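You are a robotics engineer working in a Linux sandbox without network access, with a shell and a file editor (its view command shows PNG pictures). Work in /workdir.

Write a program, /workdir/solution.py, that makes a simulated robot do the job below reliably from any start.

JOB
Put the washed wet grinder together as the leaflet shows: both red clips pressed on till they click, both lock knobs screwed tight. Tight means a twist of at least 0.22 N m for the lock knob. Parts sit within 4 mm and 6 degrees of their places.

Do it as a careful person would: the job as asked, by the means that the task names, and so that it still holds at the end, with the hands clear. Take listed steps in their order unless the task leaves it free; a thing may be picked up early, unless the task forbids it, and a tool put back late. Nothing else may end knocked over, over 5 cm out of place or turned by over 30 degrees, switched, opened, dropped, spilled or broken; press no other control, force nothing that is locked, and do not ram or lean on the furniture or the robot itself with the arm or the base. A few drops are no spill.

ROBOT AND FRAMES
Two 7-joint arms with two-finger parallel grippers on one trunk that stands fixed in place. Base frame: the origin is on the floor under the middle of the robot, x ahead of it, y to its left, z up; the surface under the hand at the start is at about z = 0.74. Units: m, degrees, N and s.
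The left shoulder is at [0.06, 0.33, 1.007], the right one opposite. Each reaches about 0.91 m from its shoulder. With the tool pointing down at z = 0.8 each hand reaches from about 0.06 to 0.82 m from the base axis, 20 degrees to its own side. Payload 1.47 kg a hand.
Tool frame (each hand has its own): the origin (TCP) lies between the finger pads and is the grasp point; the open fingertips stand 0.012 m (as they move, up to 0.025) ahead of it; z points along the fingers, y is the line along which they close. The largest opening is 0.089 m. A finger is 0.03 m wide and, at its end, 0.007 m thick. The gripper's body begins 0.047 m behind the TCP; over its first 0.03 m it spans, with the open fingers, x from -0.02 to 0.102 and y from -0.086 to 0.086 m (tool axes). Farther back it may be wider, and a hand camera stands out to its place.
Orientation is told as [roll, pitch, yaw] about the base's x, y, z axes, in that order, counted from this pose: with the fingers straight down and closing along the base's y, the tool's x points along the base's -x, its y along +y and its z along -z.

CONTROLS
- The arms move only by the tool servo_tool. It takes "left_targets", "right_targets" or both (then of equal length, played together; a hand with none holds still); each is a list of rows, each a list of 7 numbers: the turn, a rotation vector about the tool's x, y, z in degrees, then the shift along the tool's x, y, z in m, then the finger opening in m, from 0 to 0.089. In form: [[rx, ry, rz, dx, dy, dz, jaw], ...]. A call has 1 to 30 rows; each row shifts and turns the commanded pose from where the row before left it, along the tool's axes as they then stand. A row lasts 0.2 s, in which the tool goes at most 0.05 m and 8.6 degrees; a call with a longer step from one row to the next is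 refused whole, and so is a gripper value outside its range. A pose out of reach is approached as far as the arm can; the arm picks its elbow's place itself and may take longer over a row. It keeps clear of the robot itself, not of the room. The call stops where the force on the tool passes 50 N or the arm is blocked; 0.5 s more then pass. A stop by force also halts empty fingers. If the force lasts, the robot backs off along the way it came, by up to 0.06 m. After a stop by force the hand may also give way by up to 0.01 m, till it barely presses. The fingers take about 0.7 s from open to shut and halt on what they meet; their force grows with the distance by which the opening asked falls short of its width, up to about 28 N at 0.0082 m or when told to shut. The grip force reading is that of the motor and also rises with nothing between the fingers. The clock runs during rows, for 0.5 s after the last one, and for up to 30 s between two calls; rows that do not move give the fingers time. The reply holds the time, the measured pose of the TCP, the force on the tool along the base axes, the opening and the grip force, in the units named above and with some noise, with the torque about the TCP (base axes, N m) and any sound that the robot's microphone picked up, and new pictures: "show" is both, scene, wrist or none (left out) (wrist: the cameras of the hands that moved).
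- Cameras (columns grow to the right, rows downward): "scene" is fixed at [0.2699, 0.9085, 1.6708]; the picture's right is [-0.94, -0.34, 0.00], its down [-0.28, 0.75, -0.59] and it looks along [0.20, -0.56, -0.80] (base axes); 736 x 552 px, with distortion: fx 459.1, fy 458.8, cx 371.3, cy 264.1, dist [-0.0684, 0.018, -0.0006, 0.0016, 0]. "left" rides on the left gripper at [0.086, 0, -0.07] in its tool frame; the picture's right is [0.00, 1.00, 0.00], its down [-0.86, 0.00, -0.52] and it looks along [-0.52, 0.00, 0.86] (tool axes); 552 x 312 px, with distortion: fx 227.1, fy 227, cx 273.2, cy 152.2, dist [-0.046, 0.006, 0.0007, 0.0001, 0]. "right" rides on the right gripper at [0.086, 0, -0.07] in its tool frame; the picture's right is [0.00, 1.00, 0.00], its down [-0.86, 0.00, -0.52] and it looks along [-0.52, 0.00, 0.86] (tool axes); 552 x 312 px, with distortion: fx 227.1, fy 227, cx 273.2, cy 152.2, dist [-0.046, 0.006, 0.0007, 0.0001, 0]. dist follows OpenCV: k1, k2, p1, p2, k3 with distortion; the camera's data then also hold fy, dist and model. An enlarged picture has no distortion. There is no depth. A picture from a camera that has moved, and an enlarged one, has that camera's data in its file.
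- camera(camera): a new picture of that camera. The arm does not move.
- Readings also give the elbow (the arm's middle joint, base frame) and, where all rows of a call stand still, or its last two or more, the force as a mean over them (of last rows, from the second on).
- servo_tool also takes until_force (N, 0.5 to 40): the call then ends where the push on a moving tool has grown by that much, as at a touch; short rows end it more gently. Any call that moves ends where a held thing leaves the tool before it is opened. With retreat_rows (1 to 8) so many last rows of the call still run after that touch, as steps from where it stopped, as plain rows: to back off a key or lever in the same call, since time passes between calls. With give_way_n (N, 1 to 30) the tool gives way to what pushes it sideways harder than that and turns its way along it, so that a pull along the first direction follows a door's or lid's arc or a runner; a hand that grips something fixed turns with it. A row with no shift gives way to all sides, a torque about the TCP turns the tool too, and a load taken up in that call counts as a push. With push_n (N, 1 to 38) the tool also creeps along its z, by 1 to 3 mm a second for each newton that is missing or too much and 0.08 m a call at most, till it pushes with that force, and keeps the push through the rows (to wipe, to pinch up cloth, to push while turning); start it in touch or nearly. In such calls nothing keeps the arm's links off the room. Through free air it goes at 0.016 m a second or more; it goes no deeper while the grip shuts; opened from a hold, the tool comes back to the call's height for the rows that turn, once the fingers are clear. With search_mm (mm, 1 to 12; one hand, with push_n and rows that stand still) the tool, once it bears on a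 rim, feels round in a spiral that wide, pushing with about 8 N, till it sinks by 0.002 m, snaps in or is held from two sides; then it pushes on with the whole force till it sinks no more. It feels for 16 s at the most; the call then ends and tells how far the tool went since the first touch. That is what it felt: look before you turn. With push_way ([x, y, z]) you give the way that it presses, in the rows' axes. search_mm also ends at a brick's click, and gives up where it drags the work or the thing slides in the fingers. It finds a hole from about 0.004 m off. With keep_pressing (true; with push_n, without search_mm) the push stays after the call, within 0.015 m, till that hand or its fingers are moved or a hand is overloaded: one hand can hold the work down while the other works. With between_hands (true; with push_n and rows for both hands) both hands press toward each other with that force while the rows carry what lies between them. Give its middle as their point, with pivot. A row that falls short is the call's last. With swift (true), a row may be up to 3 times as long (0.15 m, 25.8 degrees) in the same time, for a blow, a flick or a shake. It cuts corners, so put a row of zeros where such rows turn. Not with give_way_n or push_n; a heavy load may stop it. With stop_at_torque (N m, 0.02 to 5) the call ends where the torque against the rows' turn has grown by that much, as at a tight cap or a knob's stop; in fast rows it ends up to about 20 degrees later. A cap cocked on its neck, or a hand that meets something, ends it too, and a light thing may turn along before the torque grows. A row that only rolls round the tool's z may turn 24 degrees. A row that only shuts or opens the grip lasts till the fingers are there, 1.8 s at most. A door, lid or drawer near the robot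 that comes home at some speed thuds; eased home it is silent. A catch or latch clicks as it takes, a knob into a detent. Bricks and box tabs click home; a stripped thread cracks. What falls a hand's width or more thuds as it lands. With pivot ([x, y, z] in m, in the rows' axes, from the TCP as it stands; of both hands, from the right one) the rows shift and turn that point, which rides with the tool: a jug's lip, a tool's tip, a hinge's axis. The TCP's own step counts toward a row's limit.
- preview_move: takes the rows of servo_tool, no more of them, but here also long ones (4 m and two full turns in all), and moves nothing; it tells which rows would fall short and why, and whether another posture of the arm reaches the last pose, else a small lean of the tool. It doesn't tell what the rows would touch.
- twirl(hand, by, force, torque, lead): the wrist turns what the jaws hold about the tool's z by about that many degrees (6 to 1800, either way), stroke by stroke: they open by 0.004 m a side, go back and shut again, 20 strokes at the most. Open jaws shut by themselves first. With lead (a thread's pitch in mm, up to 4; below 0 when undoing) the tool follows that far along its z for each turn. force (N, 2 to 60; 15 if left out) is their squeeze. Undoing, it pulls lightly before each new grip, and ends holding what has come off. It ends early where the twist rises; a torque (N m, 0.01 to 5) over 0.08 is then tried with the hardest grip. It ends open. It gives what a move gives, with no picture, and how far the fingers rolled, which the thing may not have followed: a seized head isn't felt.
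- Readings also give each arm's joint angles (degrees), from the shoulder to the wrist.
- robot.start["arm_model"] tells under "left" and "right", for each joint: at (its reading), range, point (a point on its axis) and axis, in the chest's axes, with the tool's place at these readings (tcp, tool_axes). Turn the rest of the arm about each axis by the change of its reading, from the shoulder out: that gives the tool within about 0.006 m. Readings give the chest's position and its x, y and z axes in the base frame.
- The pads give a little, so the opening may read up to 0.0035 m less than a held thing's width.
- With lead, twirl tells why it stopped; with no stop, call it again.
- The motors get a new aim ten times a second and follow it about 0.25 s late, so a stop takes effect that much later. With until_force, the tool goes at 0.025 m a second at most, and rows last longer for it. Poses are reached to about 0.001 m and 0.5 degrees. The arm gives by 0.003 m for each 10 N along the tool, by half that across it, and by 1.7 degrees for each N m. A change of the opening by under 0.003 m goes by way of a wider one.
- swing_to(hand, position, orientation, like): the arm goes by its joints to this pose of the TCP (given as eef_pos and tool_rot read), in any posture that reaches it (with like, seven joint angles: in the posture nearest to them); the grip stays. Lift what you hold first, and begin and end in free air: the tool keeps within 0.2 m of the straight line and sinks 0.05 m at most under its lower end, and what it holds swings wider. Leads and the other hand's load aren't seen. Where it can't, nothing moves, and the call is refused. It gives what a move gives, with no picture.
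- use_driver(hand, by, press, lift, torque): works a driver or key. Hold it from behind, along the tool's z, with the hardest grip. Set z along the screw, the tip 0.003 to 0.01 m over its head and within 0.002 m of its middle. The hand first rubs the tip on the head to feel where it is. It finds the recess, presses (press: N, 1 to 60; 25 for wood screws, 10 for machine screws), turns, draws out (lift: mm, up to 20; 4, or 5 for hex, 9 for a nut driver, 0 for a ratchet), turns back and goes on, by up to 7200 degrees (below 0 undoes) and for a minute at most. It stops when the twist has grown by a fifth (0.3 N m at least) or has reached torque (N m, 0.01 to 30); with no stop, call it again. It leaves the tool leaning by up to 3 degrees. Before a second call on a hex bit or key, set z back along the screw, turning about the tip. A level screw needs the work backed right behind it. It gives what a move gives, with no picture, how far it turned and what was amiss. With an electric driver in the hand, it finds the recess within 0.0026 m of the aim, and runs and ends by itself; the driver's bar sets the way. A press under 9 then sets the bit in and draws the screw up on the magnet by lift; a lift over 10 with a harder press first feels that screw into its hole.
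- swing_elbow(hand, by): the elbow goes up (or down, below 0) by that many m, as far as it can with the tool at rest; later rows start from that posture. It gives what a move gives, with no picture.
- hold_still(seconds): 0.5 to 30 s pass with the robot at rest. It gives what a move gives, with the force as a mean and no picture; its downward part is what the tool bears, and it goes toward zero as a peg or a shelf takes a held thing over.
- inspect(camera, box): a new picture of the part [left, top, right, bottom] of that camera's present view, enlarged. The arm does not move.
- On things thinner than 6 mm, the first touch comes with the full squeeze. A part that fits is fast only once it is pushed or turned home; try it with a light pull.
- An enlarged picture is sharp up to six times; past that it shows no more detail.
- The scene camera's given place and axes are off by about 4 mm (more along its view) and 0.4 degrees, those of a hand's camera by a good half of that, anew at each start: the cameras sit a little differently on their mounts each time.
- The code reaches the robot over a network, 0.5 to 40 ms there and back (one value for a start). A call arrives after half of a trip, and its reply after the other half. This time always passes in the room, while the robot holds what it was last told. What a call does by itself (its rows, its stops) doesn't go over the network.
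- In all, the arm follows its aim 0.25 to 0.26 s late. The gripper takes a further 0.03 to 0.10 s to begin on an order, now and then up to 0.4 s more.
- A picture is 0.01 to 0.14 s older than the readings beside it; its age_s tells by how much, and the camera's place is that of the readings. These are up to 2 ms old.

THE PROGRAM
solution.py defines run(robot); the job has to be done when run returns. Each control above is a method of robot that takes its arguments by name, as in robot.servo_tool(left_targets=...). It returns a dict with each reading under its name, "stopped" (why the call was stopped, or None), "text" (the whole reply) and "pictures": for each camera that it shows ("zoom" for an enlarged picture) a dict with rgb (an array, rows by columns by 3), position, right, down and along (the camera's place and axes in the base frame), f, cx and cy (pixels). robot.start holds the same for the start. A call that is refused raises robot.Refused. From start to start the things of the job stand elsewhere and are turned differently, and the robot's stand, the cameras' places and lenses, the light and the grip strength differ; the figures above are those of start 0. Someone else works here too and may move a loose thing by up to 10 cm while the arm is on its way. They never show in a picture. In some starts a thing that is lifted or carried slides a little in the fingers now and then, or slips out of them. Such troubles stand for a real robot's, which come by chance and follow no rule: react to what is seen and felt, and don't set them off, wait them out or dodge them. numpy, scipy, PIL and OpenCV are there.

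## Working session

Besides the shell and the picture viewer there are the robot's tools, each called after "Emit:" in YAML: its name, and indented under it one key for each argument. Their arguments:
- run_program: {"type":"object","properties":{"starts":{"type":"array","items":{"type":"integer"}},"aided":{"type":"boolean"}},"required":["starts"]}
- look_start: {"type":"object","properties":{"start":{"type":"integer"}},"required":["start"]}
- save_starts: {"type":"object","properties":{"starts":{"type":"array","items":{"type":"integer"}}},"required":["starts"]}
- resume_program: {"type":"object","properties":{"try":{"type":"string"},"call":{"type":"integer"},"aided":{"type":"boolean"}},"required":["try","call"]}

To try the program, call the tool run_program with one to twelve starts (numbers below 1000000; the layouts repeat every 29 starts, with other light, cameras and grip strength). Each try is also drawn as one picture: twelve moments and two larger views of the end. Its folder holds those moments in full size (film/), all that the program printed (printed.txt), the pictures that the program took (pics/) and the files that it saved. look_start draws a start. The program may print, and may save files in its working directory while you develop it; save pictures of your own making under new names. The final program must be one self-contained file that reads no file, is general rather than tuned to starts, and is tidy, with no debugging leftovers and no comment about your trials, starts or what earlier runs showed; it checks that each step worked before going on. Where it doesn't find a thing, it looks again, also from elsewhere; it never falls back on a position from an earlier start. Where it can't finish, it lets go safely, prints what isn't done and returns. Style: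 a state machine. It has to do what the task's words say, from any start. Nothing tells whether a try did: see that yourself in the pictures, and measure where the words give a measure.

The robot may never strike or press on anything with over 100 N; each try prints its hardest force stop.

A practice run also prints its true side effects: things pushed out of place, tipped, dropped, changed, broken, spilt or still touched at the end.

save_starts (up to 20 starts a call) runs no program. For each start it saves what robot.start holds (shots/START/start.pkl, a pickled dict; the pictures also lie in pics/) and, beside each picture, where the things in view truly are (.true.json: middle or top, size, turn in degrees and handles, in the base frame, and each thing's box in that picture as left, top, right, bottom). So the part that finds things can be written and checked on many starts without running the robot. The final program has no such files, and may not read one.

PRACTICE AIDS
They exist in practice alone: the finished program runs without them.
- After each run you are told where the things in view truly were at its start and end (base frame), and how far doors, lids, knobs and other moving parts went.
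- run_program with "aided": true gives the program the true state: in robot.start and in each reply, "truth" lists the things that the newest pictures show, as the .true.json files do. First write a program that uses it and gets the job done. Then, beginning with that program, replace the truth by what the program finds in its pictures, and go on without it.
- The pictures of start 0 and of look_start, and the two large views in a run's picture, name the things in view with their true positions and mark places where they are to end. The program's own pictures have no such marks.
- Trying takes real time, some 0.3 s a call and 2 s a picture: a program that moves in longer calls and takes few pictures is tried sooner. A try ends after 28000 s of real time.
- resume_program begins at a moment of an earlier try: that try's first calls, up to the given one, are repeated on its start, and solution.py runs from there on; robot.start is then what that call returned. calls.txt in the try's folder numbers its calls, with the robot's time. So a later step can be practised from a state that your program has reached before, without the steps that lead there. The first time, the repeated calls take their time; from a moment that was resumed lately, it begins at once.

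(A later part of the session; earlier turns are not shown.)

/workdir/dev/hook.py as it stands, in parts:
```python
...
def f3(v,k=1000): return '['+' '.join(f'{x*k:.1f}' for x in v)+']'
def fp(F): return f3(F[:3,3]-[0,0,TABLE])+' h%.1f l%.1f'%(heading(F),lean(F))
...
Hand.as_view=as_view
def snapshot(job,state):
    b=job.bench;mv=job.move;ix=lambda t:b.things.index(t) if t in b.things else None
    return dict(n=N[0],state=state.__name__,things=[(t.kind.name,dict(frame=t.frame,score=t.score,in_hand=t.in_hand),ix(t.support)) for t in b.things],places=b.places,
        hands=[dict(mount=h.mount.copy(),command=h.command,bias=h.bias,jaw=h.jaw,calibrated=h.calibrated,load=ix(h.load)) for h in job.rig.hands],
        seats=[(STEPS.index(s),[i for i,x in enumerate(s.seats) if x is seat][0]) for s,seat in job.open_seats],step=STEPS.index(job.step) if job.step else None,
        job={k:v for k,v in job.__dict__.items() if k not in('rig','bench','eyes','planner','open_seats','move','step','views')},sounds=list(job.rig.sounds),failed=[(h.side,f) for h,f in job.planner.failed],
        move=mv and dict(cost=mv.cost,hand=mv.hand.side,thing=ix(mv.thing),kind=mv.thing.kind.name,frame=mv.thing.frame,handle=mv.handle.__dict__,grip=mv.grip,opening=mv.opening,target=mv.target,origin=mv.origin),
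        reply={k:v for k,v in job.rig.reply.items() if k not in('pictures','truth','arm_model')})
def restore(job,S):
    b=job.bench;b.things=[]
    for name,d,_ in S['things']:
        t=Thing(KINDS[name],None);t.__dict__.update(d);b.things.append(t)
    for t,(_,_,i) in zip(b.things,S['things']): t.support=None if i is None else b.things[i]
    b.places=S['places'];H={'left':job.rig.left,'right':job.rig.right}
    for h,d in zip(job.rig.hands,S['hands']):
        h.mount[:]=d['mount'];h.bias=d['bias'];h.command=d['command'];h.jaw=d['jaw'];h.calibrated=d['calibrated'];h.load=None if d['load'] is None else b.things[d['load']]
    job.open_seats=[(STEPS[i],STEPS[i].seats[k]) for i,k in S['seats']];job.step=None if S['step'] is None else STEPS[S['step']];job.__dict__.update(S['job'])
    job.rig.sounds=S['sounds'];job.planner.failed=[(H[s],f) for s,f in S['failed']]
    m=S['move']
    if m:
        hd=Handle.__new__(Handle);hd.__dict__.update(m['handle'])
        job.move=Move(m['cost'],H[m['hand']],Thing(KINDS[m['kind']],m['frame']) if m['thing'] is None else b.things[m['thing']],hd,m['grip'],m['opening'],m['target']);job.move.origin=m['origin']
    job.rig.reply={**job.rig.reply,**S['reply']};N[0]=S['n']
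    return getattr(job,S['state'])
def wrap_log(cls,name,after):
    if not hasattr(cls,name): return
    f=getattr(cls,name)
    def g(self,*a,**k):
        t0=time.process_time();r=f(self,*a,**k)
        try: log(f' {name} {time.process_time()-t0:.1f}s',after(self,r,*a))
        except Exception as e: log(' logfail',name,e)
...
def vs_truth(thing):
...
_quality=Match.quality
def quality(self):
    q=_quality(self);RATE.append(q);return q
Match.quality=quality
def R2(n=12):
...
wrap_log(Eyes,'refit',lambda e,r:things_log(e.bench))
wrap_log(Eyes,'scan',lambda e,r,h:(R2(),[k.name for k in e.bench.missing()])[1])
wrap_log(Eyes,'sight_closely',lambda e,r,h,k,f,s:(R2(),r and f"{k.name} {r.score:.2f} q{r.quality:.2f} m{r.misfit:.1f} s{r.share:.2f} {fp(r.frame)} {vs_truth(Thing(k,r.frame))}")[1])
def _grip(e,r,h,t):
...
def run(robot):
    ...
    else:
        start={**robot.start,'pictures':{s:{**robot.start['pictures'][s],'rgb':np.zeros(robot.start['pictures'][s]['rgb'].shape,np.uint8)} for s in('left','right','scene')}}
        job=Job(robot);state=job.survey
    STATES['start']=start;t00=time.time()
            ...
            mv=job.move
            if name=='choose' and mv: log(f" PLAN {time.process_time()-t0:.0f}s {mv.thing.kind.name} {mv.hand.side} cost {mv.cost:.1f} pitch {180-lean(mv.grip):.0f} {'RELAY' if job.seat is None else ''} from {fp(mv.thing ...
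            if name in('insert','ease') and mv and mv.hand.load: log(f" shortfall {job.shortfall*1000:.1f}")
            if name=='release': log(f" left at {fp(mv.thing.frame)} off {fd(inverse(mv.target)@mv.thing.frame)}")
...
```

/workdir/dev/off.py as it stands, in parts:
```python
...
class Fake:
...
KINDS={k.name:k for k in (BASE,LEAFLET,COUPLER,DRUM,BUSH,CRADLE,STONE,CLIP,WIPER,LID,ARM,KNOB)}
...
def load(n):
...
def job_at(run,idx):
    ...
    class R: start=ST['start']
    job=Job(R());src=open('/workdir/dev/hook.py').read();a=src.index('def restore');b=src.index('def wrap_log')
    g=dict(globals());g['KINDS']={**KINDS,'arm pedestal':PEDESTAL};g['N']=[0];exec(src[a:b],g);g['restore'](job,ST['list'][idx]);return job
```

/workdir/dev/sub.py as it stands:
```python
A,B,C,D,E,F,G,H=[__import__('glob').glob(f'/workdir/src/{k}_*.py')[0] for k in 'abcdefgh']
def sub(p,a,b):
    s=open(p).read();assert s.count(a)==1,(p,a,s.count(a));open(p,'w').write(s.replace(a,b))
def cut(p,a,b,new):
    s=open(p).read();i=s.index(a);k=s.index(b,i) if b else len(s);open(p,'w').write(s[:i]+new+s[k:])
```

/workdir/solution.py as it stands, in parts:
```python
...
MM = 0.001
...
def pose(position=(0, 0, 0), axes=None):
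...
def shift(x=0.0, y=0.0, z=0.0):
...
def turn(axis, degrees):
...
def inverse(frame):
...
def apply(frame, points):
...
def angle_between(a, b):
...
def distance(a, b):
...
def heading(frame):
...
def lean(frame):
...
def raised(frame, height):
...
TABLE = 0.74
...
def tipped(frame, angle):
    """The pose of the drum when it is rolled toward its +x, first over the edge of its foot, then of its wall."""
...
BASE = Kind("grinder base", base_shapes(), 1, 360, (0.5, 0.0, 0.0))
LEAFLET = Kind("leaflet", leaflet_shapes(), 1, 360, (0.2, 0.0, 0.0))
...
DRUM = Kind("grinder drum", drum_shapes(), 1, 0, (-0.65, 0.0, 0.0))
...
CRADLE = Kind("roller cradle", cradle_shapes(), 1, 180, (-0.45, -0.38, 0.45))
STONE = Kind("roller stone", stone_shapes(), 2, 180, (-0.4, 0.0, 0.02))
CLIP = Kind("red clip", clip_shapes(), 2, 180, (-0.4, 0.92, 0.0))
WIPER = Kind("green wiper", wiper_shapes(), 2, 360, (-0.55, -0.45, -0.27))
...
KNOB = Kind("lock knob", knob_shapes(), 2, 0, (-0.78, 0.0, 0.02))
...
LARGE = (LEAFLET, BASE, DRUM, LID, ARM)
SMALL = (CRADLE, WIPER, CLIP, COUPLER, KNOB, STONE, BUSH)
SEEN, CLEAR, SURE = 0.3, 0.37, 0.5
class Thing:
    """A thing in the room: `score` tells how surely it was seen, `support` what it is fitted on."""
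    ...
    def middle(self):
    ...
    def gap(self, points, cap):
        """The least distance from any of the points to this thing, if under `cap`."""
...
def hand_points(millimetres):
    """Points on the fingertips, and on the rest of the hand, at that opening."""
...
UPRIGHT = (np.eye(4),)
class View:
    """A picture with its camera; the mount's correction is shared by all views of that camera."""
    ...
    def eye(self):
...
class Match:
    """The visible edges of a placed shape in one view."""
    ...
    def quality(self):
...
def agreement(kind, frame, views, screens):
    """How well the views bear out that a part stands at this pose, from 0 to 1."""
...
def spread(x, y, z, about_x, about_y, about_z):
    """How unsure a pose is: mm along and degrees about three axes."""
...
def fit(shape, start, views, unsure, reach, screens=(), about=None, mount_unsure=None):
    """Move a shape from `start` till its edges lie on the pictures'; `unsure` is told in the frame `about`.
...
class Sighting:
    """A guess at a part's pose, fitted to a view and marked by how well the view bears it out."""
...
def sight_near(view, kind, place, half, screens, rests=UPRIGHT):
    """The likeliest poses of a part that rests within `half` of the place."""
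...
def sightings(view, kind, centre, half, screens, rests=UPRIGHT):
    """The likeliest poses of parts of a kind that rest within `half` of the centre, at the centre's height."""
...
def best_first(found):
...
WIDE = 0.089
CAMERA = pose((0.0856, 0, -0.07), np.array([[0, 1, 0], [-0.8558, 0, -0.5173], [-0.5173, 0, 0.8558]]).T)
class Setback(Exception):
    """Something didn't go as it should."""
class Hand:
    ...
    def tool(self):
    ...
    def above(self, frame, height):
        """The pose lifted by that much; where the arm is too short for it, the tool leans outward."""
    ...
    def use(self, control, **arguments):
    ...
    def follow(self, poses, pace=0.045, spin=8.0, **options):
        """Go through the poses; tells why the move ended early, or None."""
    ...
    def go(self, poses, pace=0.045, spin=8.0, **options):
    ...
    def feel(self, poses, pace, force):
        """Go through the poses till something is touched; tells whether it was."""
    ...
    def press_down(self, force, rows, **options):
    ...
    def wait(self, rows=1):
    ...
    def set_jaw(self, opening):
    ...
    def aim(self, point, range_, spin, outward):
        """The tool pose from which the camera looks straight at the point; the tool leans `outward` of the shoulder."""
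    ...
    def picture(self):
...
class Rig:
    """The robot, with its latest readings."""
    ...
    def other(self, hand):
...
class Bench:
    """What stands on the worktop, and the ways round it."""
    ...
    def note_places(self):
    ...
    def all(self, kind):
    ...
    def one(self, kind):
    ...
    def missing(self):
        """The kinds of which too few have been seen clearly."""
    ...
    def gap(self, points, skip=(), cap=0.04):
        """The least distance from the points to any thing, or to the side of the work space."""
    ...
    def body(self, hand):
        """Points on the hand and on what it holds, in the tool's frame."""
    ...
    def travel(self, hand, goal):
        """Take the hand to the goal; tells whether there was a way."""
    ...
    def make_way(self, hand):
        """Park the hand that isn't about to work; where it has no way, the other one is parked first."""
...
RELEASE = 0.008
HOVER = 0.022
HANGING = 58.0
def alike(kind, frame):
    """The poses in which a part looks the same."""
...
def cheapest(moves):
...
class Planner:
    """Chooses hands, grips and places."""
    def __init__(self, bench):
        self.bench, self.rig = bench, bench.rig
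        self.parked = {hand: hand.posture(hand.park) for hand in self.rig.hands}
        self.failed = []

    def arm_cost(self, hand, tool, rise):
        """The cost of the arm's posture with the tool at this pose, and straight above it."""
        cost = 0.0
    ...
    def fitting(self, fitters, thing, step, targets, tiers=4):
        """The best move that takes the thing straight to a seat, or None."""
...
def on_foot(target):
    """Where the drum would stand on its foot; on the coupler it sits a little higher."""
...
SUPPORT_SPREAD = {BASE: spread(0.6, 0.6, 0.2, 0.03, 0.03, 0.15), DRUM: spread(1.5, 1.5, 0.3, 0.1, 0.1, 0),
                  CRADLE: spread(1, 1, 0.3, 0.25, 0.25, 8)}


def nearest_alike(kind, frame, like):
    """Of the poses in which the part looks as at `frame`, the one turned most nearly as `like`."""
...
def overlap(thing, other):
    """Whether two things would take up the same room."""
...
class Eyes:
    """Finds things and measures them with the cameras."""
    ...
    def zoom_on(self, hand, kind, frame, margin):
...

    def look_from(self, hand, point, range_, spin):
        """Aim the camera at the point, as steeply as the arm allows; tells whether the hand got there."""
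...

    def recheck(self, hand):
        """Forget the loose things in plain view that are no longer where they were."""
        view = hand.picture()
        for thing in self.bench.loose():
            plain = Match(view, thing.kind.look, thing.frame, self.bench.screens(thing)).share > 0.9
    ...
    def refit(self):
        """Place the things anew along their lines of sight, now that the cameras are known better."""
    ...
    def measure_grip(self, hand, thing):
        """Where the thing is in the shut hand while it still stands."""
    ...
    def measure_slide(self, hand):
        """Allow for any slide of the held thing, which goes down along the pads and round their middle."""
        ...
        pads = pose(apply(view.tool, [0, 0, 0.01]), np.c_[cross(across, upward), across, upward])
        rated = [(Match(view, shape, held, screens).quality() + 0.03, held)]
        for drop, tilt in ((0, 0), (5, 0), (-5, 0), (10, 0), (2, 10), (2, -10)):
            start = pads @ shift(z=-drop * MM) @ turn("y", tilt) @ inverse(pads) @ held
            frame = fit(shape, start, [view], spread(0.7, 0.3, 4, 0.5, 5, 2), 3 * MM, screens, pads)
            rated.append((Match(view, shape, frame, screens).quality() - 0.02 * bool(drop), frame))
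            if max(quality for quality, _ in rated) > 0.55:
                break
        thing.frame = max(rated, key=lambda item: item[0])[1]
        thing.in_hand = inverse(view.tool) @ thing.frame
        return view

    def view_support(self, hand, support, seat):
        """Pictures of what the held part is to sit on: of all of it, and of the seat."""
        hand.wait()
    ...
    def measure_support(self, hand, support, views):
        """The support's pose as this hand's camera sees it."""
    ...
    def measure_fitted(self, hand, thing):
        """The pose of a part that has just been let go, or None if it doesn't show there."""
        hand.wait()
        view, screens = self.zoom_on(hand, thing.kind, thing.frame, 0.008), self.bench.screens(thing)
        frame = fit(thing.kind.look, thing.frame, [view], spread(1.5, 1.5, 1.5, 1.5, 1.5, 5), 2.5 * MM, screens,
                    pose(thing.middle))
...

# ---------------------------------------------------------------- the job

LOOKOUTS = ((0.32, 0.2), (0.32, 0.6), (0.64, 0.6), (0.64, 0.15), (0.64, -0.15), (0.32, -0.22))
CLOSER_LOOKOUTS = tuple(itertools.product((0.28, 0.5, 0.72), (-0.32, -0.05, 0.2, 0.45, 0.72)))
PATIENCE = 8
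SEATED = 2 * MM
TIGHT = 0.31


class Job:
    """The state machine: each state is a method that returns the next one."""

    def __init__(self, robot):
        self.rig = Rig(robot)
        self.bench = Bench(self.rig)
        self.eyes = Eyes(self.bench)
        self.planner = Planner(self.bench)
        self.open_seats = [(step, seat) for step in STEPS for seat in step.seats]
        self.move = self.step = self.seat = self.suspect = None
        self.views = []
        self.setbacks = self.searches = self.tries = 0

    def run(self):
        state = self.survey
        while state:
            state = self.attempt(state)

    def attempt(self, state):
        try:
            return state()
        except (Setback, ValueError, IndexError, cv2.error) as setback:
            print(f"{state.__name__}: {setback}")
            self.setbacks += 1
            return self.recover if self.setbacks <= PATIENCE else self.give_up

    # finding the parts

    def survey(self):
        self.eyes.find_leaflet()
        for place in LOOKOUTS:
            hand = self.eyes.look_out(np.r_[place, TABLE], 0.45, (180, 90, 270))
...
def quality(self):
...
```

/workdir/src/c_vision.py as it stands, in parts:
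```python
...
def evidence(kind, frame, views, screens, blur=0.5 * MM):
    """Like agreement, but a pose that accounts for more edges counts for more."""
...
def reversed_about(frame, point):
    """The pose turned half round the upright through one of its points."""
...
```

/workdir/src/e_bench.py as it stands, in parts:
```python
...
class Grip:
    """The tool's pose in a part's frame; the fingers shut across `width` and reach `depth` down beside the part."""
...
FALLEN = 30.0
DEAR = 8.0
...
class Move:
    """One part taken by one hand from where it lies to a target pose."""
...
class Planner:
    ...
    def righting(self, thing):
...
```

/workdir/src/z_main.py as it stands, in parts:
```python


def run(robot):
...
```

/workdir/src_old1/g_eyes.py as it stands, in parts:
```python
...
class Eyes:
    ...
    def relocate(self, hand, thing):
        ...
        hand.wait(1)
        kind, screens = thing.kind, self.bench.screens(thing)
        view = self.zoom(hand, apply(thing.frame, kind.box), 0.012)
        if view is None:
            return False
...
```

```bash
cd /workdir; cat > /tmp/e4.py <<'EOF'
exec(open('/workdir/dev/sub.py').read())
sub(G,'''                  CRADLE: spread(1, 1, 0.3, 0.25, 0.25, 8)}
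''','''                  CRADLE: spread(1, 1, 0.3, 0.25, 0.25, 8)}
SLIDES = ((0, 0), (5, 0), (-5, 0), (10, 0), (2, 10), (2, -10), (15, 0), (10, 10), (10, -10))
''')
sub(G,'''        self.bench, self.rig = bench, bench.rig

    def zoom(''','''        self.bench, self.rig = bench, bench.rig
        self.scene = View(self.rig.robot.start["pictures"]["scene"], np.eye(4))
        self.overviews = []
        self.all_upright = True

    def zoom(''')
cut(G,'    def look_from(','    def recheck(','''    def look_from(self, hand, point, range_, spin, slant=0):
        """Aim the camera at the point, as near the slant as the arm allows; tells whether the hand got there."""
        goals = [hand.aim(point, range_, spin, outward) for outward in (0, 15, 31, 45)]
        for goal in sorted(goals, key=lambda goal: abs(180 - lean(goal @ CAMERA) - slant)):
            if self.bench.gap(apply(goal, self.bench.body(hand))) > 0.025 and self.bench.travel(hand, goal):
                hand.wait()
                return True
        return False

    def look_out(self, point, range_, spins):
        """Bring a camera over the point; gives its hand, or None."""
        for hand in self.rig.hands[::1 if point[1] > -0.05 else -1]:
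            self.bench.make_way(hand)
            if any(self.look_from(hand, point, range_, spin) for spin in spins):
                hand.set_jaw(max(hand.jaw, WIDE * (self.bench.gap(apply(hand.tool, hand_points(89)[1])) > 0.02)))
                return hand
        return None

    # finding

    def find_leaflet(self):
        """The leaflet is the tallest thing, so it is placed roughly from the scene camera before the arms move."""
        for guess in sightings(self.scene, LEAFLET, np.array([0.7, 0.15, TABLE]), 0.4, [])[:1]:
            self.bench.things.append(Thing(LEAFLET, guess.frame))

    def refine_leaflet(self, view):
        """No one picture of a hand's camera shows all of the leaflet, so it is fitted to all of them together."""
        self.overviews.append(view)
        for leaflet in self.bench.all(LEAFLET):
            guesses = sightings(view, LEAFLET, np.r_[leaflet.middle[:2], TABLE], 0.2, [])
            frames = [fit(LEAFLET.look, guess.frame, self.overviews, spread(8, 8, 0, 0, 0, 2), 0.012)
                      for guess in [leaflet] + guesses]
            leaflet.frame = max(frames, key=lambda frame: evidence(LEAFLET, frame, self.overviews + [self.scene], [], 4 * MM))

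    def rests(self, kind):
        return UPRIGHT if self.all_upright else kind.rests

    def scan(self, hand, view):
        """Take in what the hand's camera shows; each likely thing is tried in an enlarged picture."""
        along = view.frame[:3, 2]
        centre = view.eye + along * (TABLE - view.eye[2]) / along[2]
        for kind in LARGE + SMALL:
            if sum(thing.score > SURE for thing in self.bench.all(kind)) == kind.count:
                continue
            screens = self.bench.screens(*[thing for thing in self.bench.things if thing.score <= SURE and (
                thing.kind in SMALL or thing.kind is kind)])
            for guess in sightings(view, kind, centre, 0.42, screens, self.rests(kind))[:kind.count + 1]:
                if guess.score > 0.25:
                    self.confirm(hand, guess, screens)

    def confirm(self, hand, guess, screens):
        kind = guess.kind
        if any(other.score > SURE for other in self.rivals(Thing(kind, guess.frame))):
            return
        best = self.sight_closely(hand, kind, guess.frame, screens, [raised(rest, TABLE) for rest in self.rests(kind)])
        if best and best.score > SEEN:
            thing = Thing(kind, best.frame, best.score)
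            thing.sighting, thing.upset, rivals = best, len(self.rests(kind)) > 1, self.rivals(thing)
            if all(rival.score < thing.score for rival in rivals):
                self.bench.things = [other for other in self.bench.things if other not in rivals] + [thing]

    def rivals(self, thing):
        """The known things that can't be right if this one is."""
        rivals = [other for other in self.bench.things if other.kind is not LEAFLET and overlap(thing, other)]
        twins = sorted((other for other in self.bench.all(thing.kind) if other not in rivals), key=lambda twin: -twin.score)
        return rivals + twins[thing.kind.count - 1:]

    def sight_closely(self, hand, kind, frame, screens, rests):
        """The pose of a thing expected at `frame`, from an enlarged picture; another must show clearly better."""
        view = self.zoom(hand, apply(frame, kind.box), 0.012)
        if view is None:
            return None
        first = Sighting(view, kind, frame, 3 * MM, screens)
        others = [Sighting(view, kind, reversed_about(frame, [0, 0, 0]), 3 * MM, screens)] if kind is WIPER else []
        if first.score < 0.55 and kind is not BASE:
            place = apply(frame, kind.middle) * [1, 1, 0]
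            others += sight_near(view, kind, place, 0.02 if kind is WIPER else 0.012, screens, rests)
        return best_first([first] + [other for other in others if other.score > first.score + 0.04])[0]

    def relocate(self, hand, thing):
        """Measure a loose thing anew; tells whether it is still about where it was."""
        best = self.sight_closely(hand, thing.kind, thing.frame, self.bench.screens(thing), [thing.frame])
        if best is None or best.score <= SEEN:
            return False
        thing.frame, thing.score, thing.sighting = nearest_alike(thing.kind, best.frame, thing.frame), best.score, best
        return True

    def view_round(self, thing):
        """Enlarged pictures of a thing, taken at a slant from several sides."""
        views, place = [], thing.middle
        hand = self.look_out(place, 0.3, (180, 90, 270))
        for spin in (90, 180, 270, 330, 30) if hand else ():
            if len(views) < 4 and any(self.look_from(hand, place, range_, spin, 31) for range_ in (0.2, 0.28)):
                views.append(self.zoom(hand, [place], thing.kind.radius + 0.012))
        return [view for view in views if view]

    def tell_rest(self, thing, views):
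        """Find which way up a thing lies; tells whether the views show it at all."""
        kind, screens, place = thing.kind, self.bench.screens(thing), np.r_[thing.middle[:2], TABLE]
        frames = [sighting.frame for view, rest in itertools.product(views[:3], kind.rests)
                  for sighting in sight_near(view, kind, place, 0.016, screens, [rest])[:1]]
        frames = [fit(kind.look, frame, views, spread(3, 3, 0, 0, 0, 8), 3 * MM, screens, pose(apply(frame, kind.middle)))
                  for frame in [thing.frame] + frames + [reversed_about(frame, kind.middle) for frame in frames]]
        thing.frame = max(frames, key=lambda frame: evidence(kind, frame, views, screens))
        thing.score, thing.upset = agreement(kind, thing.frame, views, screens), False
        return thing.score > SEEN

''')
sub(G,'''    def recheck(self, hand):
        """Forget the loose things in plain view that are no longer where they were."""
        view = hand.picture()
''','''    def recheck(self, hand, view):
        """Forget the loose things in plain view that are no longer where they were."""
''')
cut(G,'''        rated = [(Match(view, shape, held''','''    def view_support''','''        rated = [(Match(view, shape, held, screens).quality() + 0.03, held)]
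        for drop, tilt in SLIDES:
            start = pads @ shift(z=-drop * MM) @ turn("y", tilt) @ inverse(pads) @ held
            frame = fit(shape, start, [view], spread(0.7, 0.3, 4, 0.5, 5, 2), 3 * MM, screens, pads)
            match = Match(view, shape, frame, screens)
            if match.share > 0.2 and match.quality() > SEEN:
                rated.append((match.quality() - 0.02 * bool(drop), frame))
            if max(quality for quality, _ in rated) > 0.55:
                break
        thing.frame = max(rated, key=lambda item: item[0])[1]
        thing.in_hand = inverse(view.tool) @ thing.frame

''')
cut(G,'''        frame = fit(thing.kind.look, thing.frame, [view], spread(1.5''',None,'''        starts = [thing.frame] + ([reversed_about(thing.frame, [0, 0, 0])] if kind is WIPER else [])
        frames = [fit(kind.look, start, [view], spread(1.5, 1.5, 1.5, 1.5, 1.5, 5), 2.5 * MM, screens,
                      pose(apply(start, kind.middle))) for start in starts]
        frame = max(frames, key=lambda frame: evidence(kind, frame, [view], screens))
        return frame if agreement(kind, frame, [view], screens) > SEEN else None
''')
sub(G,'''        view, screens = self.zoom_on(hand, thing.kind, thing.frame, 0.008), self.bench.screens(thing)
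''','''        kind, screens = thing.kind, self.bench.screens(thing)
        view = self.zoom_on(hand, kind, thing.frame, 0.024 if kind is WIPER else 0.008)
''')
open(H,'w').write('''

# ---------------------------------------------------------------- the job

LOOKOUTS = ((0.32, 0.2), (0.32, 0.6), (0.64, 0.6), (0.64, 0.15), (0.64, -0.15), (0.32, -0.22))
CLOSER_LOOKOUTS = tuple(itertools.product((0.28, 0.5, 0.72), (-0.32, -0.05, 0.2, 0.45, 0.72)))
PROBES = np.array([(0, 0, 0), (-1, 0, 0), (1, 0, 0), (0, 1, 0), (0, -1, 0), (-2, 0, 0)]) * MM
PATIENCE = 30
SEATED = 2 * MM
TIGHT = 0.31
LEAD = 1.25


class Job:
    """The state machine: each state is a method that returns the next one.

    `move` is the move in hand; it ends in `seat`, at `spot` on that seat's support, or else on the worktop."""

    def __init__(self, robot):
        self.rig = Rig(robot)
        self.bench = Bench(self.rig)
        self.eyes = Eyes(self.bench)
        self.planner = Planner(self.bench)
        self.move = self.seat = self.spot = self.suspect = None
        self.views = []
        self.effort = self.searches = self.tries = 0

    @property
    def open_seats(self):
        return [seat for seat in SEATS if all(thing.seat is not seat for thing in self.bench.things)]

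    def run(self):
        state = self.survey
        while state:
            state = self.attempt(state)

    def attempt(self, state):
        try:
            return state()
        except (Setback, ValueError, IndexError, cv2.error) as setback:
            print(f"{state.__name__}: {setback}")
            self.effort += 2
            return self.recover if self.effort <= PATIENCE else self.give_up

    # finding the parts

    def survey(self):
        self.eyes.find_leaflet()
        for place in LOOKOUTS:
            hand = self.eyes.look_out(np.r_[place, TABLE], 0.45, (180, 90, 270))
            if hand:
                view = hand.picture()
                self.eyes.refine_leaflet(view)
                self.eyes.scan(hand, view)
        return self.search if self.bench.missing() else self.calibrate

    def search(self):
        """Look again, first at the place where something went amiss, then from other places, till nothing is missing."""
        spins = np.roll([180, 90, 270, 30], self.searches)
        self.searches += 1
        places = list(CLOSER_LOOKOUTS)
        doubtful = [thing.middle[:2] for thing in self.bench.loose() if thing.score <= CLEAR]
        if self.suspect is None and doubtful:
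            self.suspect = doubtful[0]
        if self.suspect is not None:
            places = [self.suspect] + sorted(places, key=lambda place: np.linalg.norm(self.suspect - place))
        self.suspect = None
        for count, place in enumerate(places):
            hand = self.eyes.look_out(np.r_[place, TABLE], 0.38, spins)
            if hand:
                view = hand.picture()
                if not count:
                    self.eyes.recheck(hand, view)
                self.eyes.scan(hand, view)
                if not self.bench.missing():
                    break
        return self.choose

    def calibrate(self):
        for hand in self.rig.hands:
            if not hand.calibrated:
                self.eyes.calibrate(hand)
        if not any(hand.calibrated for hand in self.rig.hands):
            self.bench.things.remove(self.bench.one(BASE))
            raise Setback("the base couldn't be measured")
        self.eyes.refit()
        self.bench.note_places()
        return self.choose

    def examine(self):
        """See which way up a part lies that may have fallen over."""
        thing = next(thing for thing in self.bench.loose(self.open_seats[0].kind) if thing.upset)
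        if self.eyes.tell_rest(thing, self.eyes.view_round(thing)):
            return self.choose
        self.forget(thing)
        return self.search

    def choose(self):
        """Plan the next move: a fallen part is stood up, an upright one goes to its seat."""
        self.move = self.seat = None
        self.effort += 1
        if not self.open_seats:
            return self.finish
        if self.effort > PATIENCE:
            return self.give_up
        kind = self.open_seats[0].kind
        loose = self.bench.loose(kind)
        if not loose or not self.bench.all(BASE):
            raise Setback(f"the {(BASE if loose else kind).name} wasn't found")
        if not any(hand.calibrated for hand in self.rig.hands):
            return self.calibrate
        if any(thing.upset for thing in loose):
            return self.examine
        fallen = [thing for thing in loose if lean(thing.frame) > FALLEN]
        self.move = self.planner.righting(fallen[0]) if fallen else self.way_to_seat(loose)
        if self.move is None:
            self.suspect = (fallen or loose)[0].middle[:2]
            raise Setback(f"no way was found to grip the {kind.name}")
        self.move.thing.frame, self.tries = self.move.origin, 0
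        return self.approach

    def way_to_seat(self, loose):
        """The move that takes one of the parts to a seat or, where that is hard, to a spot from which it is easier."""
        seats = [seat for seat in self.open_seats if seat.kind is loose[0].kind]
        support = self.bench.one(seats[0].support).frame
        fitters = {hand: cost for hand, cost in zip(self.rig.hands, (0.0, 1.5)) if hand.calibrated}
        targets = [frame for seat in seats for frame in alike(seat.kind, support @ seat.frame)]
        move = direct = cheapest(self.planner.fitting(fitters, thing, seats[0], targets) for thing in loose)
        if direct is None or direct.cost > DEAR:
            move = cheapest([direct] + [self.planner.staging(fitters, thing, seats[0], targets) for thing in loose])
        if move and move is direct:
            self.spot = inverse(support) @ move.target
            self.seat = min(seats, key=lambda seat: distance(seat.frame, self.spot))
        return move

    # taking a part

    def approach(self):
        """Come over the part in two stages, measuring it at each."""
        move, hand, thing = self.move, self.move.hand, self.move.thing
        clear = move.grip.depth + 0.012
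        self.bench.make_way(hand)
        hand.set_jaw(min(hand.jaw, move.opening))
        if not self.bench.travel(hand, hand.above(thing.frame @ move.grip.frame, clear + 0.06)):
            raise Setback(f"there is no way to the {thing.kind.name}")
        hand.set_jaw(move.opening)
        for nearer in (False, True):
            if nearer:
                hand.go([raised(thing.frame @ move.grip.frame, clear)], 0.005, until_force=7)
                hand.wait()
            if not self.eyes.relocate(hand, thing):
                self.forget(thing)
                return self.search
            if distance(thing.frame, move.origin) > 0.006 or angle_between(thing.frame, move.origin) > 8:
                return self.choose
        return self.take

    def take(self):
        move, hand, thing = self.move, self.move.hand, self.move.thing
        goal = thing.frame @ move.grip.frame
        self.eyes.all_upright = False
        hand.go([raised(goal, hand.tool[2, 3] - goal[2, 3] - 0.003), goal], 0.004, until_force=7)
        hand.set_jaw(0)
        if not self.holds():
            raise Setback(f"the fingers missed the {thing.kind.name}")
        self.eyes.measure_grip(hand, thing)
        hand.load, move.origin = thing, thing.frame
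        return self.lift

    def lift(self):
        hand, thing = self.move.hand, self.move.thing
        if thing.kind is DRUM:
            hand.go([self.holding(tipped(thing.frame, angle)) for angle in np.linspace(0, HANGING, 18)[1:]], 0.008, 2.5)
        hand.go([raised(hand.command, 0.025)], 0.008)
        return self.carry

    def holds(self):
        """Whether the fingers stand as far apart as the part is wide; a fallen one may turn between them."""
        width = self.move.grip.width
        least = width / 3 if lean(self.move.origin) > FALLEN else width - 0.0045
        return least < self.move.hand.width < width + 0.003

    def holding(self, frame):
        """The tool's pose at which the held part is at that pose."""
        return frame @ inverse(self.move.thing.in_hand)

    @property
    def landing(self):
        """The tool's pose at which the held part comes to rest."""
        target = self.move.target
        return self.holding(tipped(on_foot(target), HANGING) if self.move.thing.kind is DRUM else target)

    @property
    def entry(self):
        return self.seat.entry if self.seat else 0.0

    @property
    def shortfall(self):
        """How far the held part is above the place that it can be pushed to."""
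        return self.move.hand.tool[2, 3] - self.landing[2, 3] - (self.seat.thread if self.seat else 0.0)

    # putting it in place

    def carry(self):
        """Take the part over its place, stopping where the camera can still see the seat under it."""
        hand = self.move.hand
        goals = [hand.above(self.landing, self.entry + HOVER + more) for more in (0.045, 0.0)]
        if not any(self.bench.travel(hand, goal) for goal in goals):
            raise Setback(f"there is no way to carry the {hand.load.kind.name}")
        if self.seat:
            self.views = self.eyes.view_support(hand, self.bench.one(self.seat.support), self.move.target)
        hand.go(goals[1:], 0.005, until_force=7)
        return self.align

    def align(self):
        """Measure the part and its support with the same camera, so that the camera's errors cancel."""
        move, hand = self.move, self.move.hand
        if not self.holds():
            raise Setback(f"the {move.thing.kind.name} is no longer in the fingers")
        self.eyes.measure_slide(hand)
        if self.seat:
            support = self.bench.one(self.seat.support)
            self.views = self.views + self.eyes.view_support(hand, support, move.target)
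            move.target = self.eyes.measure_support(hand, support, self.views) @ self.spot
        self.views = []
        return self.insert

    def insert(self):
        """Lower the part till it touches; each further try aims a little to another side."""
        hand, self.rig.sounds = self.move.hand, []
        goal = shift(*apply(turn("z", heading(self.landing)), PROBES[self.tries])) @ self.landing
        for rise in (0.014, 0.009, 0.004):
            hand.go([raised(goal, self.entry + rise)], 0.005, until_force=7)
        if not hand.feel([raised(goal, -0.008)], 0.002, 4 if hand.load.kind is DRUM else 6) and not self.clicked():
            raise Setback(f"the {hand.load.kind.name} met nothing at its place")
        hand.wait()
        return self.settle

    def settle(self):
        """Go on by the kind of part, and by how far down it has got."""
        kind = self.move.thing.kind
        if kind is DRUM:
            return self.roll_down
        if not self.seat:
            return self.release
        if kind is CLIP:
            return self.click
        if self.shortfall > SEATED:
            return self.ease
        return self.screw if kind is KNOB else self.release

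    def ease(self):
        """The part has stopped short: see whether it slid in the fingers, else let it find its way in under a push."""
        hand = self.move.hand
        for options in ({}, {"give_way_n": 2}, {"search_mm": 4}):
            if options:
                hand.press_down(8, 10, **options)
            self.eyes.measure_slide(hand)
            if self.shortfall <= SEATED:
                return self.settle
        return self.retry

    def retry(self):
        """Lift the part off, to measure and try again."""
        hand = self.move.hand
        if self.tries + 1 == len(PROBES):
            raise Setback(f"the {hand.load.kind.name} doesn't go on")
        self.tries += 1
        hand.go([raised(hand.tool, max(0.0, self.entry - self.shortfall) + 0.012)], 0.005, until_force=15)
        return self.carry

    def roll_down(self):
        hand, target = self.move.hand, self.move.target
        if self.shortfall > 0.005:
            raise Setback("the drum met something above its place")
        last = 3.2 if on_foot(target) is not target else 0.0
        hand.go([self.holding(tipped(on_foot(target), angle)) for angle in np.linspace(HANGING, last, 18)], 0.006, 2)
        hand.go([self.holding(target)], 0.003, 1)
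        return self.release

    def click(self):
        """Press the clip on till it is heard to take."""
        hand = self.move.hand
        if not self.clicked():
            hand.feel([raised(hand.tool, -0.008)], 0.001, 9)
        return self.release if self.clicked() else self.retry

    def clicked(self):
        return self.move.thing.kind is CLIP and any("snap" in sound or "click" in sound for sound in self.rig.sounds)

    def screw(self):
        """Turn the knob down its stud till it is tight on the lock arm."""
        hand = self.move.hand
        tight = any("rose to the torque" in hand.use("twirl", by=1800, force=15, torque=TIGHT, lead=LEAD)["text"]
                    for _ in range(6))
        if tight and self.shortfall + self.seat.thread < 0.005:
            hand.jaw = hand.width
            return self.release
        for _ in range(3):
            hand.use("twirl", by=-900, force=15, lead=-LEAD)
        hand.set_jaw(0)
        return self.retry

    def release(self):
        move, hand, thing = self.move, self.move.hand, self.move.thing
        thing.frame = nearest_alike(thing.kind, hand.tool @ thing.in_hand, move.target)
        hand.set_jaw(move.grip.width + RELEASE)
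        hand.load = None
        self.withdraw(hand, move.grip.depth + 0.01)
        return self.verify if self.seat else self.check_spot

    def withdraw(self, hand, clear):
        """Lift the hand off the part, and on to where the camera has it all in view."""
        start = hand.tool
        hand.go([raised(start, clear)], 0.005, until_force=10)
        hand.go([hand.above(start, clear + 0.03)], 0.02)

    def check_spot(self):
        """See how a part stands that has been put down on the worktop."""
        move, thing = self.move, self.move.thing
        thing.frame, thing.upset = move.target, lean(move.origin) > FALLEN
        if thing.upset or self.eyes.relocate(move.hand, thing):
            return self.choose
        self.forget(thing)
        return self.search

    def verify(self):
        """See that the part is in its seat. If it doesn't show there, it is looked for on the worktop."""
        move, hand, thing, kind = self.move, self.move.hand, self.move.thing, self.seat.kind
        support = self.bench.one(self.seat.support)
        place = nearest_alike(kind, support.frame @ self.seat.frame, move.target if kind.period else support.frame)
        seen = self.eyes.measure_fitted(hand, thing)
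        for spin in (180, 90, 270):
            if not sits(kind, seen, place) and self.eyes.look_from(hand, thing.middle, 0.2, spin):
                again = self.eyes.measure_fitted(hand, thing)
                seen = seen if again is None else again
        if seen is not None and not sits(kind, seen, place):
            thing.frame = seen
            raise Setback(f"the {kind.name} doesn't sit right")
        thing.frame = place @ turn("z", heading(inverse(place) @ seen)) if kind is CRADLE and seen is not None else place
        thing.support, thing.seat, thing.score = support, self.seat, CLEAR if seen is None else 1.0
        self.planner.failed, self.effort = [], 0
        return self.search if seen is None else self.choose

    # when something goes wrong

    def forget(self, thing):
        self.suspect = thing.middle[:2]
        self.bench.things.remove(thing)

    def recover(self):
        """Get clear, put back what is still held, and look again."""
        move = self.move
        if move is None:
            return self.search
        hand, thing = move.hand, move.thing
        self.planner.failed.append((hand, move.origin @ move.grip.frame))
        hand.wait(3)
        if hand.load and self.holds():
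            hand.follow([raised(hand.tool, 0.03)], 0.005, until_force=15)
            move.target, self.seat, self.tries = move.origin, None, 0
            return self.carry
        thing.upset = len(thing.kind.rests) > 1
        if hand.load:
            thing.frame, hand.load = hand.tool @ thing.in_hand, None
            self.forget(thing)
        self.move, self.suspect = None, thing.middle[:2]
        hand.set_jaw(max(hand.jaw, move.grip.width + RELEASE))
        self.withdraw(hand, move.grip.depth + 0.01)
        return self.search

    def give_up(self):
        for hand in self.rig.hands:
            with contextlib.suppress(Setback):
                if hand.load:
                    hand.follow([raised(hand.tool, TABLE - hand.tool[2, 3])], 0.004, until_force=6)
                    hand.set_jaw(hand.width + RELEASE + 0.004)
                    hand.load = None
                    self.withdraw(hand, 0.04)
        return self.finish

    def finish(self):
        for hand in self.rig.hands:
            with contextlib.suppress(Setback):
                self.bench.travel(hand, hand.park)
        undone = [seat.kind.name for seat in self.open_seats]
        unseen = [thing.kind.name for thing in self.bench.things if thing.seat and thing.score <= CLEAR]
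        print("Not done: " + ", ".join(undone) if undone else "The grinder is put together.")
        if unseen:
            print("Felt to go home but not seen there: " + ", ".join(unseen))
        return None


def sits(kind, frame, place):
    """Whether a part seen at `frame` is in its place; the cradle is free to turn on its bush.

    A clip has clicked and a knob has come tight by now, so it is enough that they show."""
    if frame is None or kind in (CLIP, KNOB):
        return frame is not None
    off = inverse(place) @ nearest_alike(kind, frame, place)
    slant = math.degrees(math.asin(abs(off[2, 0]))) if kind is STONE else lean(off)
    return (np.linalg.norm(apply(off, kind.middle) - kind.middle) < 0.003 and slant < 4.5
            and abs(heading(off)) < (20 if kind is CRADLE else 5.5))
''')
EOF
python3 /tmp/e4.py; python3 dev/build.py --final; python3 -m pyflakes solution.py 2>&1 | head; python3 -c "import solution" ; awk 'length>125' solution.py | wc -l
```

```text
python3.13: No module named pyflakes
2
```

```bash
cd /workdir; cat > /tmp/e5.py <<'EOF'
exec(open('/workdir/dev/sub.py').read())
K='/workdir/dev/hook.py'
cut(K,'def snapshot(','def wrap_log','''def snapshot(job,state):
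    b=job.bench;mv=job.move;ix=lambda t:b.things.index(t) if t in b.things else None;sx=lambda s:None if s is None else SEATS.index(s)
    return dict(n=N[0],state=state.__name__,things=[(t.kind.name,dict(frame=t.frame,score=t.score,in_hand=t.in_hand,upset=t.upset,seat=sx(t.seat)),ix(t.support)) for t in b.things],places=b.places,
        hands=[dict(mount=h.mount.copy(),command=h.command,bias=h.bias,jaw=h.jaw,calibrated=h.calibrated,load=ix(h.load)) for h in job.rig.hands],
        seat=sx(job.seat),upright=job.eyes.all_upright,
        job={k:v for k,v in job.__dict__.items() if k not in('rig','bench','eyes','planner','move','seat','views')},sounds=list(job.rig.sounds),failed=[(h.side,f) for h,f in job.planner.failed],
        move=mv and dict(cost=mv.cost,hand=mv.hand.side,thing=ix(mv.thing),kind=mv.thing.kind.name,frame=mv.thing.frame,grip=mv.grip.__dict__,opening=mv.opening,target=mv.target,origin=mv.origin),
        reply={k:v for k,v in job.rig.reply.items() if k not in('pictures','truth','arm_model')})
def restore(job,S):
    b=job.bench;b.things=[]
    for name,d,_ in S['things']:
        t=Thing(KINDS[name],None);t.__dict__.update(d);b.things.append(t)
        if t.seat is not None: t.seat=SEATS[t.seat]
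    for t,(_,_,i) in zip(b.things,S['things']): t.support=None if i is None else b.things[i]
    b.places=S['places'];H={'left':job.rig.left,'right':job.rig.right}
    for h,d in zip(job.rig.hands,S['hands']):
        h.mount[:]=d['mount'];h.bias=d['bias'];h.command=d['command'];h.jaw=d['jaw'];h.calibrated=d['calibrated'];h.load=None if d['load'] is None else b.things[d['load']]
    job.rig.sounds=S['sounds'];job.planner.failed=[(H[s],f) for s,f in S['failed']]
    m=S['move']
    if 'upright' in S:
        job.__dict__.update(S['job']);job.seat=None if S['seat'] is None else SEATS[S['seat']];job.eyes.all_upright=S['upright']
    else:
        for t in b.things:
            if t.support: t.seat=min((s for s in SEATS if s.kind is t.kind),key=lambda s:distance(t.support.frame@s.frame,t.frame))
        if m: m={**m,'grip':dict(frame=m['grip'],width=m['handle']['width'],depth=KINDS[m['kind']].high[2]-m['handle']['lowest'],cost=0)}
    if m:
        job.move=Move(m['cost'],H[m['hand']],Thing(KINDS[m['kind']],m['frame']) if m['thing'] is None else b.things[m['thing']],Grip(**m['grip']),m['opening'],m['target']);job.move.origin=m['origin']
    job.rig.reply={**job.rig.reply,**S['reply']};N[0]=S['n']
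    return getattr(job,S['state'])
''')
sub(K,"def quality(self):\n    q=_quality(self)","def quality(self,*a):\n    q=_quality(self,*a)")
sub(K,"lambda e,r,h:(R2(),[k.name for k in e.bench.missing()])[1])","lambda e,r,h,v:(R2(),[k.name for k in e.bench.missing()])[1])\nwrap_log(Eyes,'refine_leaflet',lambda e,r,v:(R2(),[f'{fp(t.frame)} {vs_truth(t)}' for t in e.bench.all(LEAFLET)])[1])\nwrap_log(Eyes,'tell_rest',lambda e,r,t,v:(R2(),f'{t.kind.name} views {len(v)} {t.score:.2f} {fp(t.frame)} z{f3(t.frame[:3,2],1)} up{f3(t.frame[2,:3],1)} {vs_truth(t)}')[1])")
sub(K,"lambda e,r,h,k,f,s:(R2()","lambda e,r,h,k,f,s,*a:(R2()")
sub(K,"{180-lean(mv.grip):.0f}","{180-lean(mv.origin@mv.grip.frame):.0f}")
sub(K,"if name in('insert','ease')","if name in('insert','ease','click','screw')")
sub(K,"for s in('left','right','scene')}}\n        job=Job(robot)","for s in('left','right','scene')}}\n        job=Job(robot)")
EOF
python3 /tmp/e5.py; cat > dev/plan_test.py <<'EOF'
exec(open('/workdir/dev/off.py').read())
for n in map(int,sys.argv[1].split(',')):
    V,things,log=load(n);job=Job(Fake(n));bench=job.bench;bench.things+=things;bench.note_places()
    for h in job.rig.hands: h.calibrated=True
    out=[];T0=time.time()
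    while job.open_seats:
        seat=job.open_seats[0]
        try: job.effort=0;job.choose()
        except Setback as e: out.append(f'{seat.kind.name} FAIL');break
        mv=job.move;th=mv.thing;th.frame=mv.target
        out.append(f"{seat.kind.name.split()[1]} {'' if job.seat else 'RELAY '}{mv.hand.side[0]} {mv.cost:.1f}"+(f' p{180-lean(mv.grip.frame):.0f}' if lean(mv.grip.frame)<179 else ''))
        if job.seat:
            th.seat=job.seat;th.support=bench.one(seat.support)
            if not th.kind.period: th.frame=th.support.frame@job.seat.frame
    print(n,round(time.time()-T0),'s:',' | '.join(out),flush=True)
EOF
export OMP_NUM_THREADS=1 OPENBLAS_NUM_THREADS=1; (python3 dev/plan_test.py 0,1,2,3,4,5,6,7 > /tmp/p1.txt 2>&1 & python3 dev/plan_test.py 8,9,10,11,12,13,14 > /tmp/p2.txt 2>&1; wait); cat /tmp/p1.txt /tmp/p2.txt
```

```text
0 36 s: coupler l 1.8 | drum l 0.7 | bush l 5.0 | cradle l 0.2 | stone r 4.0 | stone RELAY r 5.1 | stone l 2.5 | clip l 3.9 p12 | clip RELAY r 8.1 p12 | clip l 3.0 p12 | wiper l 1.5 | wiper l 2.8 | lid l 0.3 | arm r 1.5 | knob l 0.6 | knob r 2.5
1 40 s: coupler r 3.3 | drum l 0.5 | bush r 5.9 p12 | cradle l 0.0 | stone l 2.6 | stone RELAY r 5.1 | stone l 2.5 | clip r 7.8 p24 | clip RELAY l 8.5 p24 | clip r 3.7 | wiper l 1.6 | wiper l 1.6 | lid l 0.3 | arm r 1.6 | knob r 2.3 | knob l 3.5
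2 39 s: coupler l 3.5 | drum l 0.7 | bush l 3.6 | cradle l 0.8 p12 | stone r 4.0 | stone RELAY l 6.9 p12 | stone l 2.5 | clip l 2.0 | clip l 5.2 p24 | wiper l 1.6 | wiper l 3.5 | lid l 0.3 | arm r 1.8 | knob r 2.1 | knob r 2.1
3 46 s: coupler l 1.9 | drum l 0.6 | bush l 3.6 | cradle l 0.0 | stone RELAY r 5.0 | stone l 2.5 | stone RELAY r 5.4 | stone l 2.7 | clip l 2.0 | clip RELAY r 5.2 | clip l 2.0 | wiper l 1.6 | wiper l 1.7 | lid l 0.3 | arm r 3.2 p24 | knob r 2.1 | knob r 3.6
4 47 s: coupler l 3.4 | drum l 0.5 | bush l 8.3 p24 | cradle l 0.8 p12 | stone l 3.5 | stone r 4.3 | clip l 2.0 | clip l 3.0 | wiper l 1.6 | wiper l 1.7 | lid l 0.3 | arm r 1.8 | knob l 1.7 | knob r 2.1
5 43 s: coupler r 3.2 | drum l 0.6 | bush l 5.1 | cradle l 0.1 | stone r 4.3 | stone RELAY r 7.0 p12 | stone l 2.5 | clip l 4.5 p24 | clip RELAY r 6.5 | clip l 2.9 p12 | wiper l 1.5 | wiper l 2.5 | lid l 0.3 | arm r 1.6 | knob r 2.2 | knob r 2.2
6 45 s: coupler l 2.3 | drum l 0.6 | bush l 5.6 p12 | cradle l 0.0 | stone RELAY r 5.0 | stone l 2.5 | stone RELAY r 5.2 | stone l 2.7 | clip l 2.1 | clip l 2.5 | wiper l 1.6 | wiper l 2.7 | lid l 1.7 p12 | arm r 2.4 p12 | knob r 2.2 | knob r 4.4
7 37 s: coupler r 4.8 p24 | drum l 0.4 | bush l 8.1 p24 | cradle l 0.0 | stone l 4.6 | stone RELAY r 5.4 | stone l 2.6 | clip r 3.8 | clip l 6.5 p24 | wiper l 1.6 | wiper l 3.5 | lid l 0.3 | arm l 0.0 | knob l 0.7 | knob r 2.2
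8 49 s: coupler l 1.8 | drum l 0.5 | bush l 4.6 | cradle l 0.0 | stone l 6.0 | stone RELAY r 9.4 p49 | stone l 2.7 | clip l 2.7 | clip RELAY r 5.4 | clip l 2.0 | wiper l 1.6 | wiper l 4.3 p12 | lid l 1.1 p12 | arm r 4.0 p34 | knob RELAY r 3.1 | knob l 0.6 | knob RELAY r 3.1 | knob l 0.6
9 42 s: coupler l 3.9 | drum l 0.5 | bush r 5.9 p12 | cradle l 0.0 | stone r 4.2 | stone RELAY l 6.0 | stone l 2.5 | clip l 2.7 | clip RELAY r 7.3 p24 | clip l 2.0 | wiper l 1.6 | wiper l 1.7 | lid l 0.3 | arm l 0.1 | knob r 2.1 | knob RELAY l 6.3 p24 | knob r 2.1
10 38 s: coupler r 3.3 | drum l 0.5 | bush r 5.9 p12 | cradle l 0.0 | stone l 2.5 | stone r 4.0 | clip l 4.6 p12 | clip l 7.5 p34 | wiper l 1.5 | wiper l 1.7 | lid l 0.3 | arm r 1.6 | knob r 2.1 | knob RELAY l 6.3 p24 | knob r 2.1
11 35 s: coupler l 2.7 | drum l 0.5 | bush l 3.9 | cradle l 0.8 p12 | stone r 4.7 | stone RELAY l 6.9 p12 | stone l 2.5 | clip l 2.0 | clip l 7.3 p24 | wiper l 1.7 | wiper l 1.7 | lid l 1.1 p12 | arm r 1.8 | knob l 0.6 | knob r 2.1
12 43 s: coupler l 2.4 | drum l 0.5 | bush l 5.1 | cradle l 0.0 | stone r 4.6 | stone RELAY r 8.4 p27 | stone l 2.5 | clip l 2.8 | clip r 5.2 p24 | wiper l 1.6 | wiper l 1.7 | lid l 0.4 | arm r 1.9 | knob r 2.1 | knob RELAY r 5.0 p12 | knob l 0.6
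13 47 s: coupler l 2.5 p12 | drum l 1.0 | bush l 3.7 | cradle l 0.0 | stone RELAY r 5.1 | stone l 2.5 | stone RELAY r 5.1 | stone l 2.6 | clip l 2.5 | clip l 3.0 p12 | wiper l 1.6 | wiper l 1.9 | lid l 2.6 p34 | arm l 2.0 p24 | knob RELAY r 3.1 | knob l 0.6 | knob RELAY r 3.1 | knob l 0.6
14 60 s: coupler l 2.5 p12 | drum l 0.8 | bush l 3.8 | cradle l 0.0 | stone RELAY r 5.0 | stone l 2.5 | stone RELAY r 6.9 p27 | stone l 2.7 | clip l 2.1 | clip RELAY r 7.0 p12 | clip l 2.0 | wiper l 1.6 | wiper l 5.6 p12 | lid l 1.1 p12 | arm r 2.5 p12 | knob r 2.1 | knob RELAY r 5.5 | knob l 3.0
```

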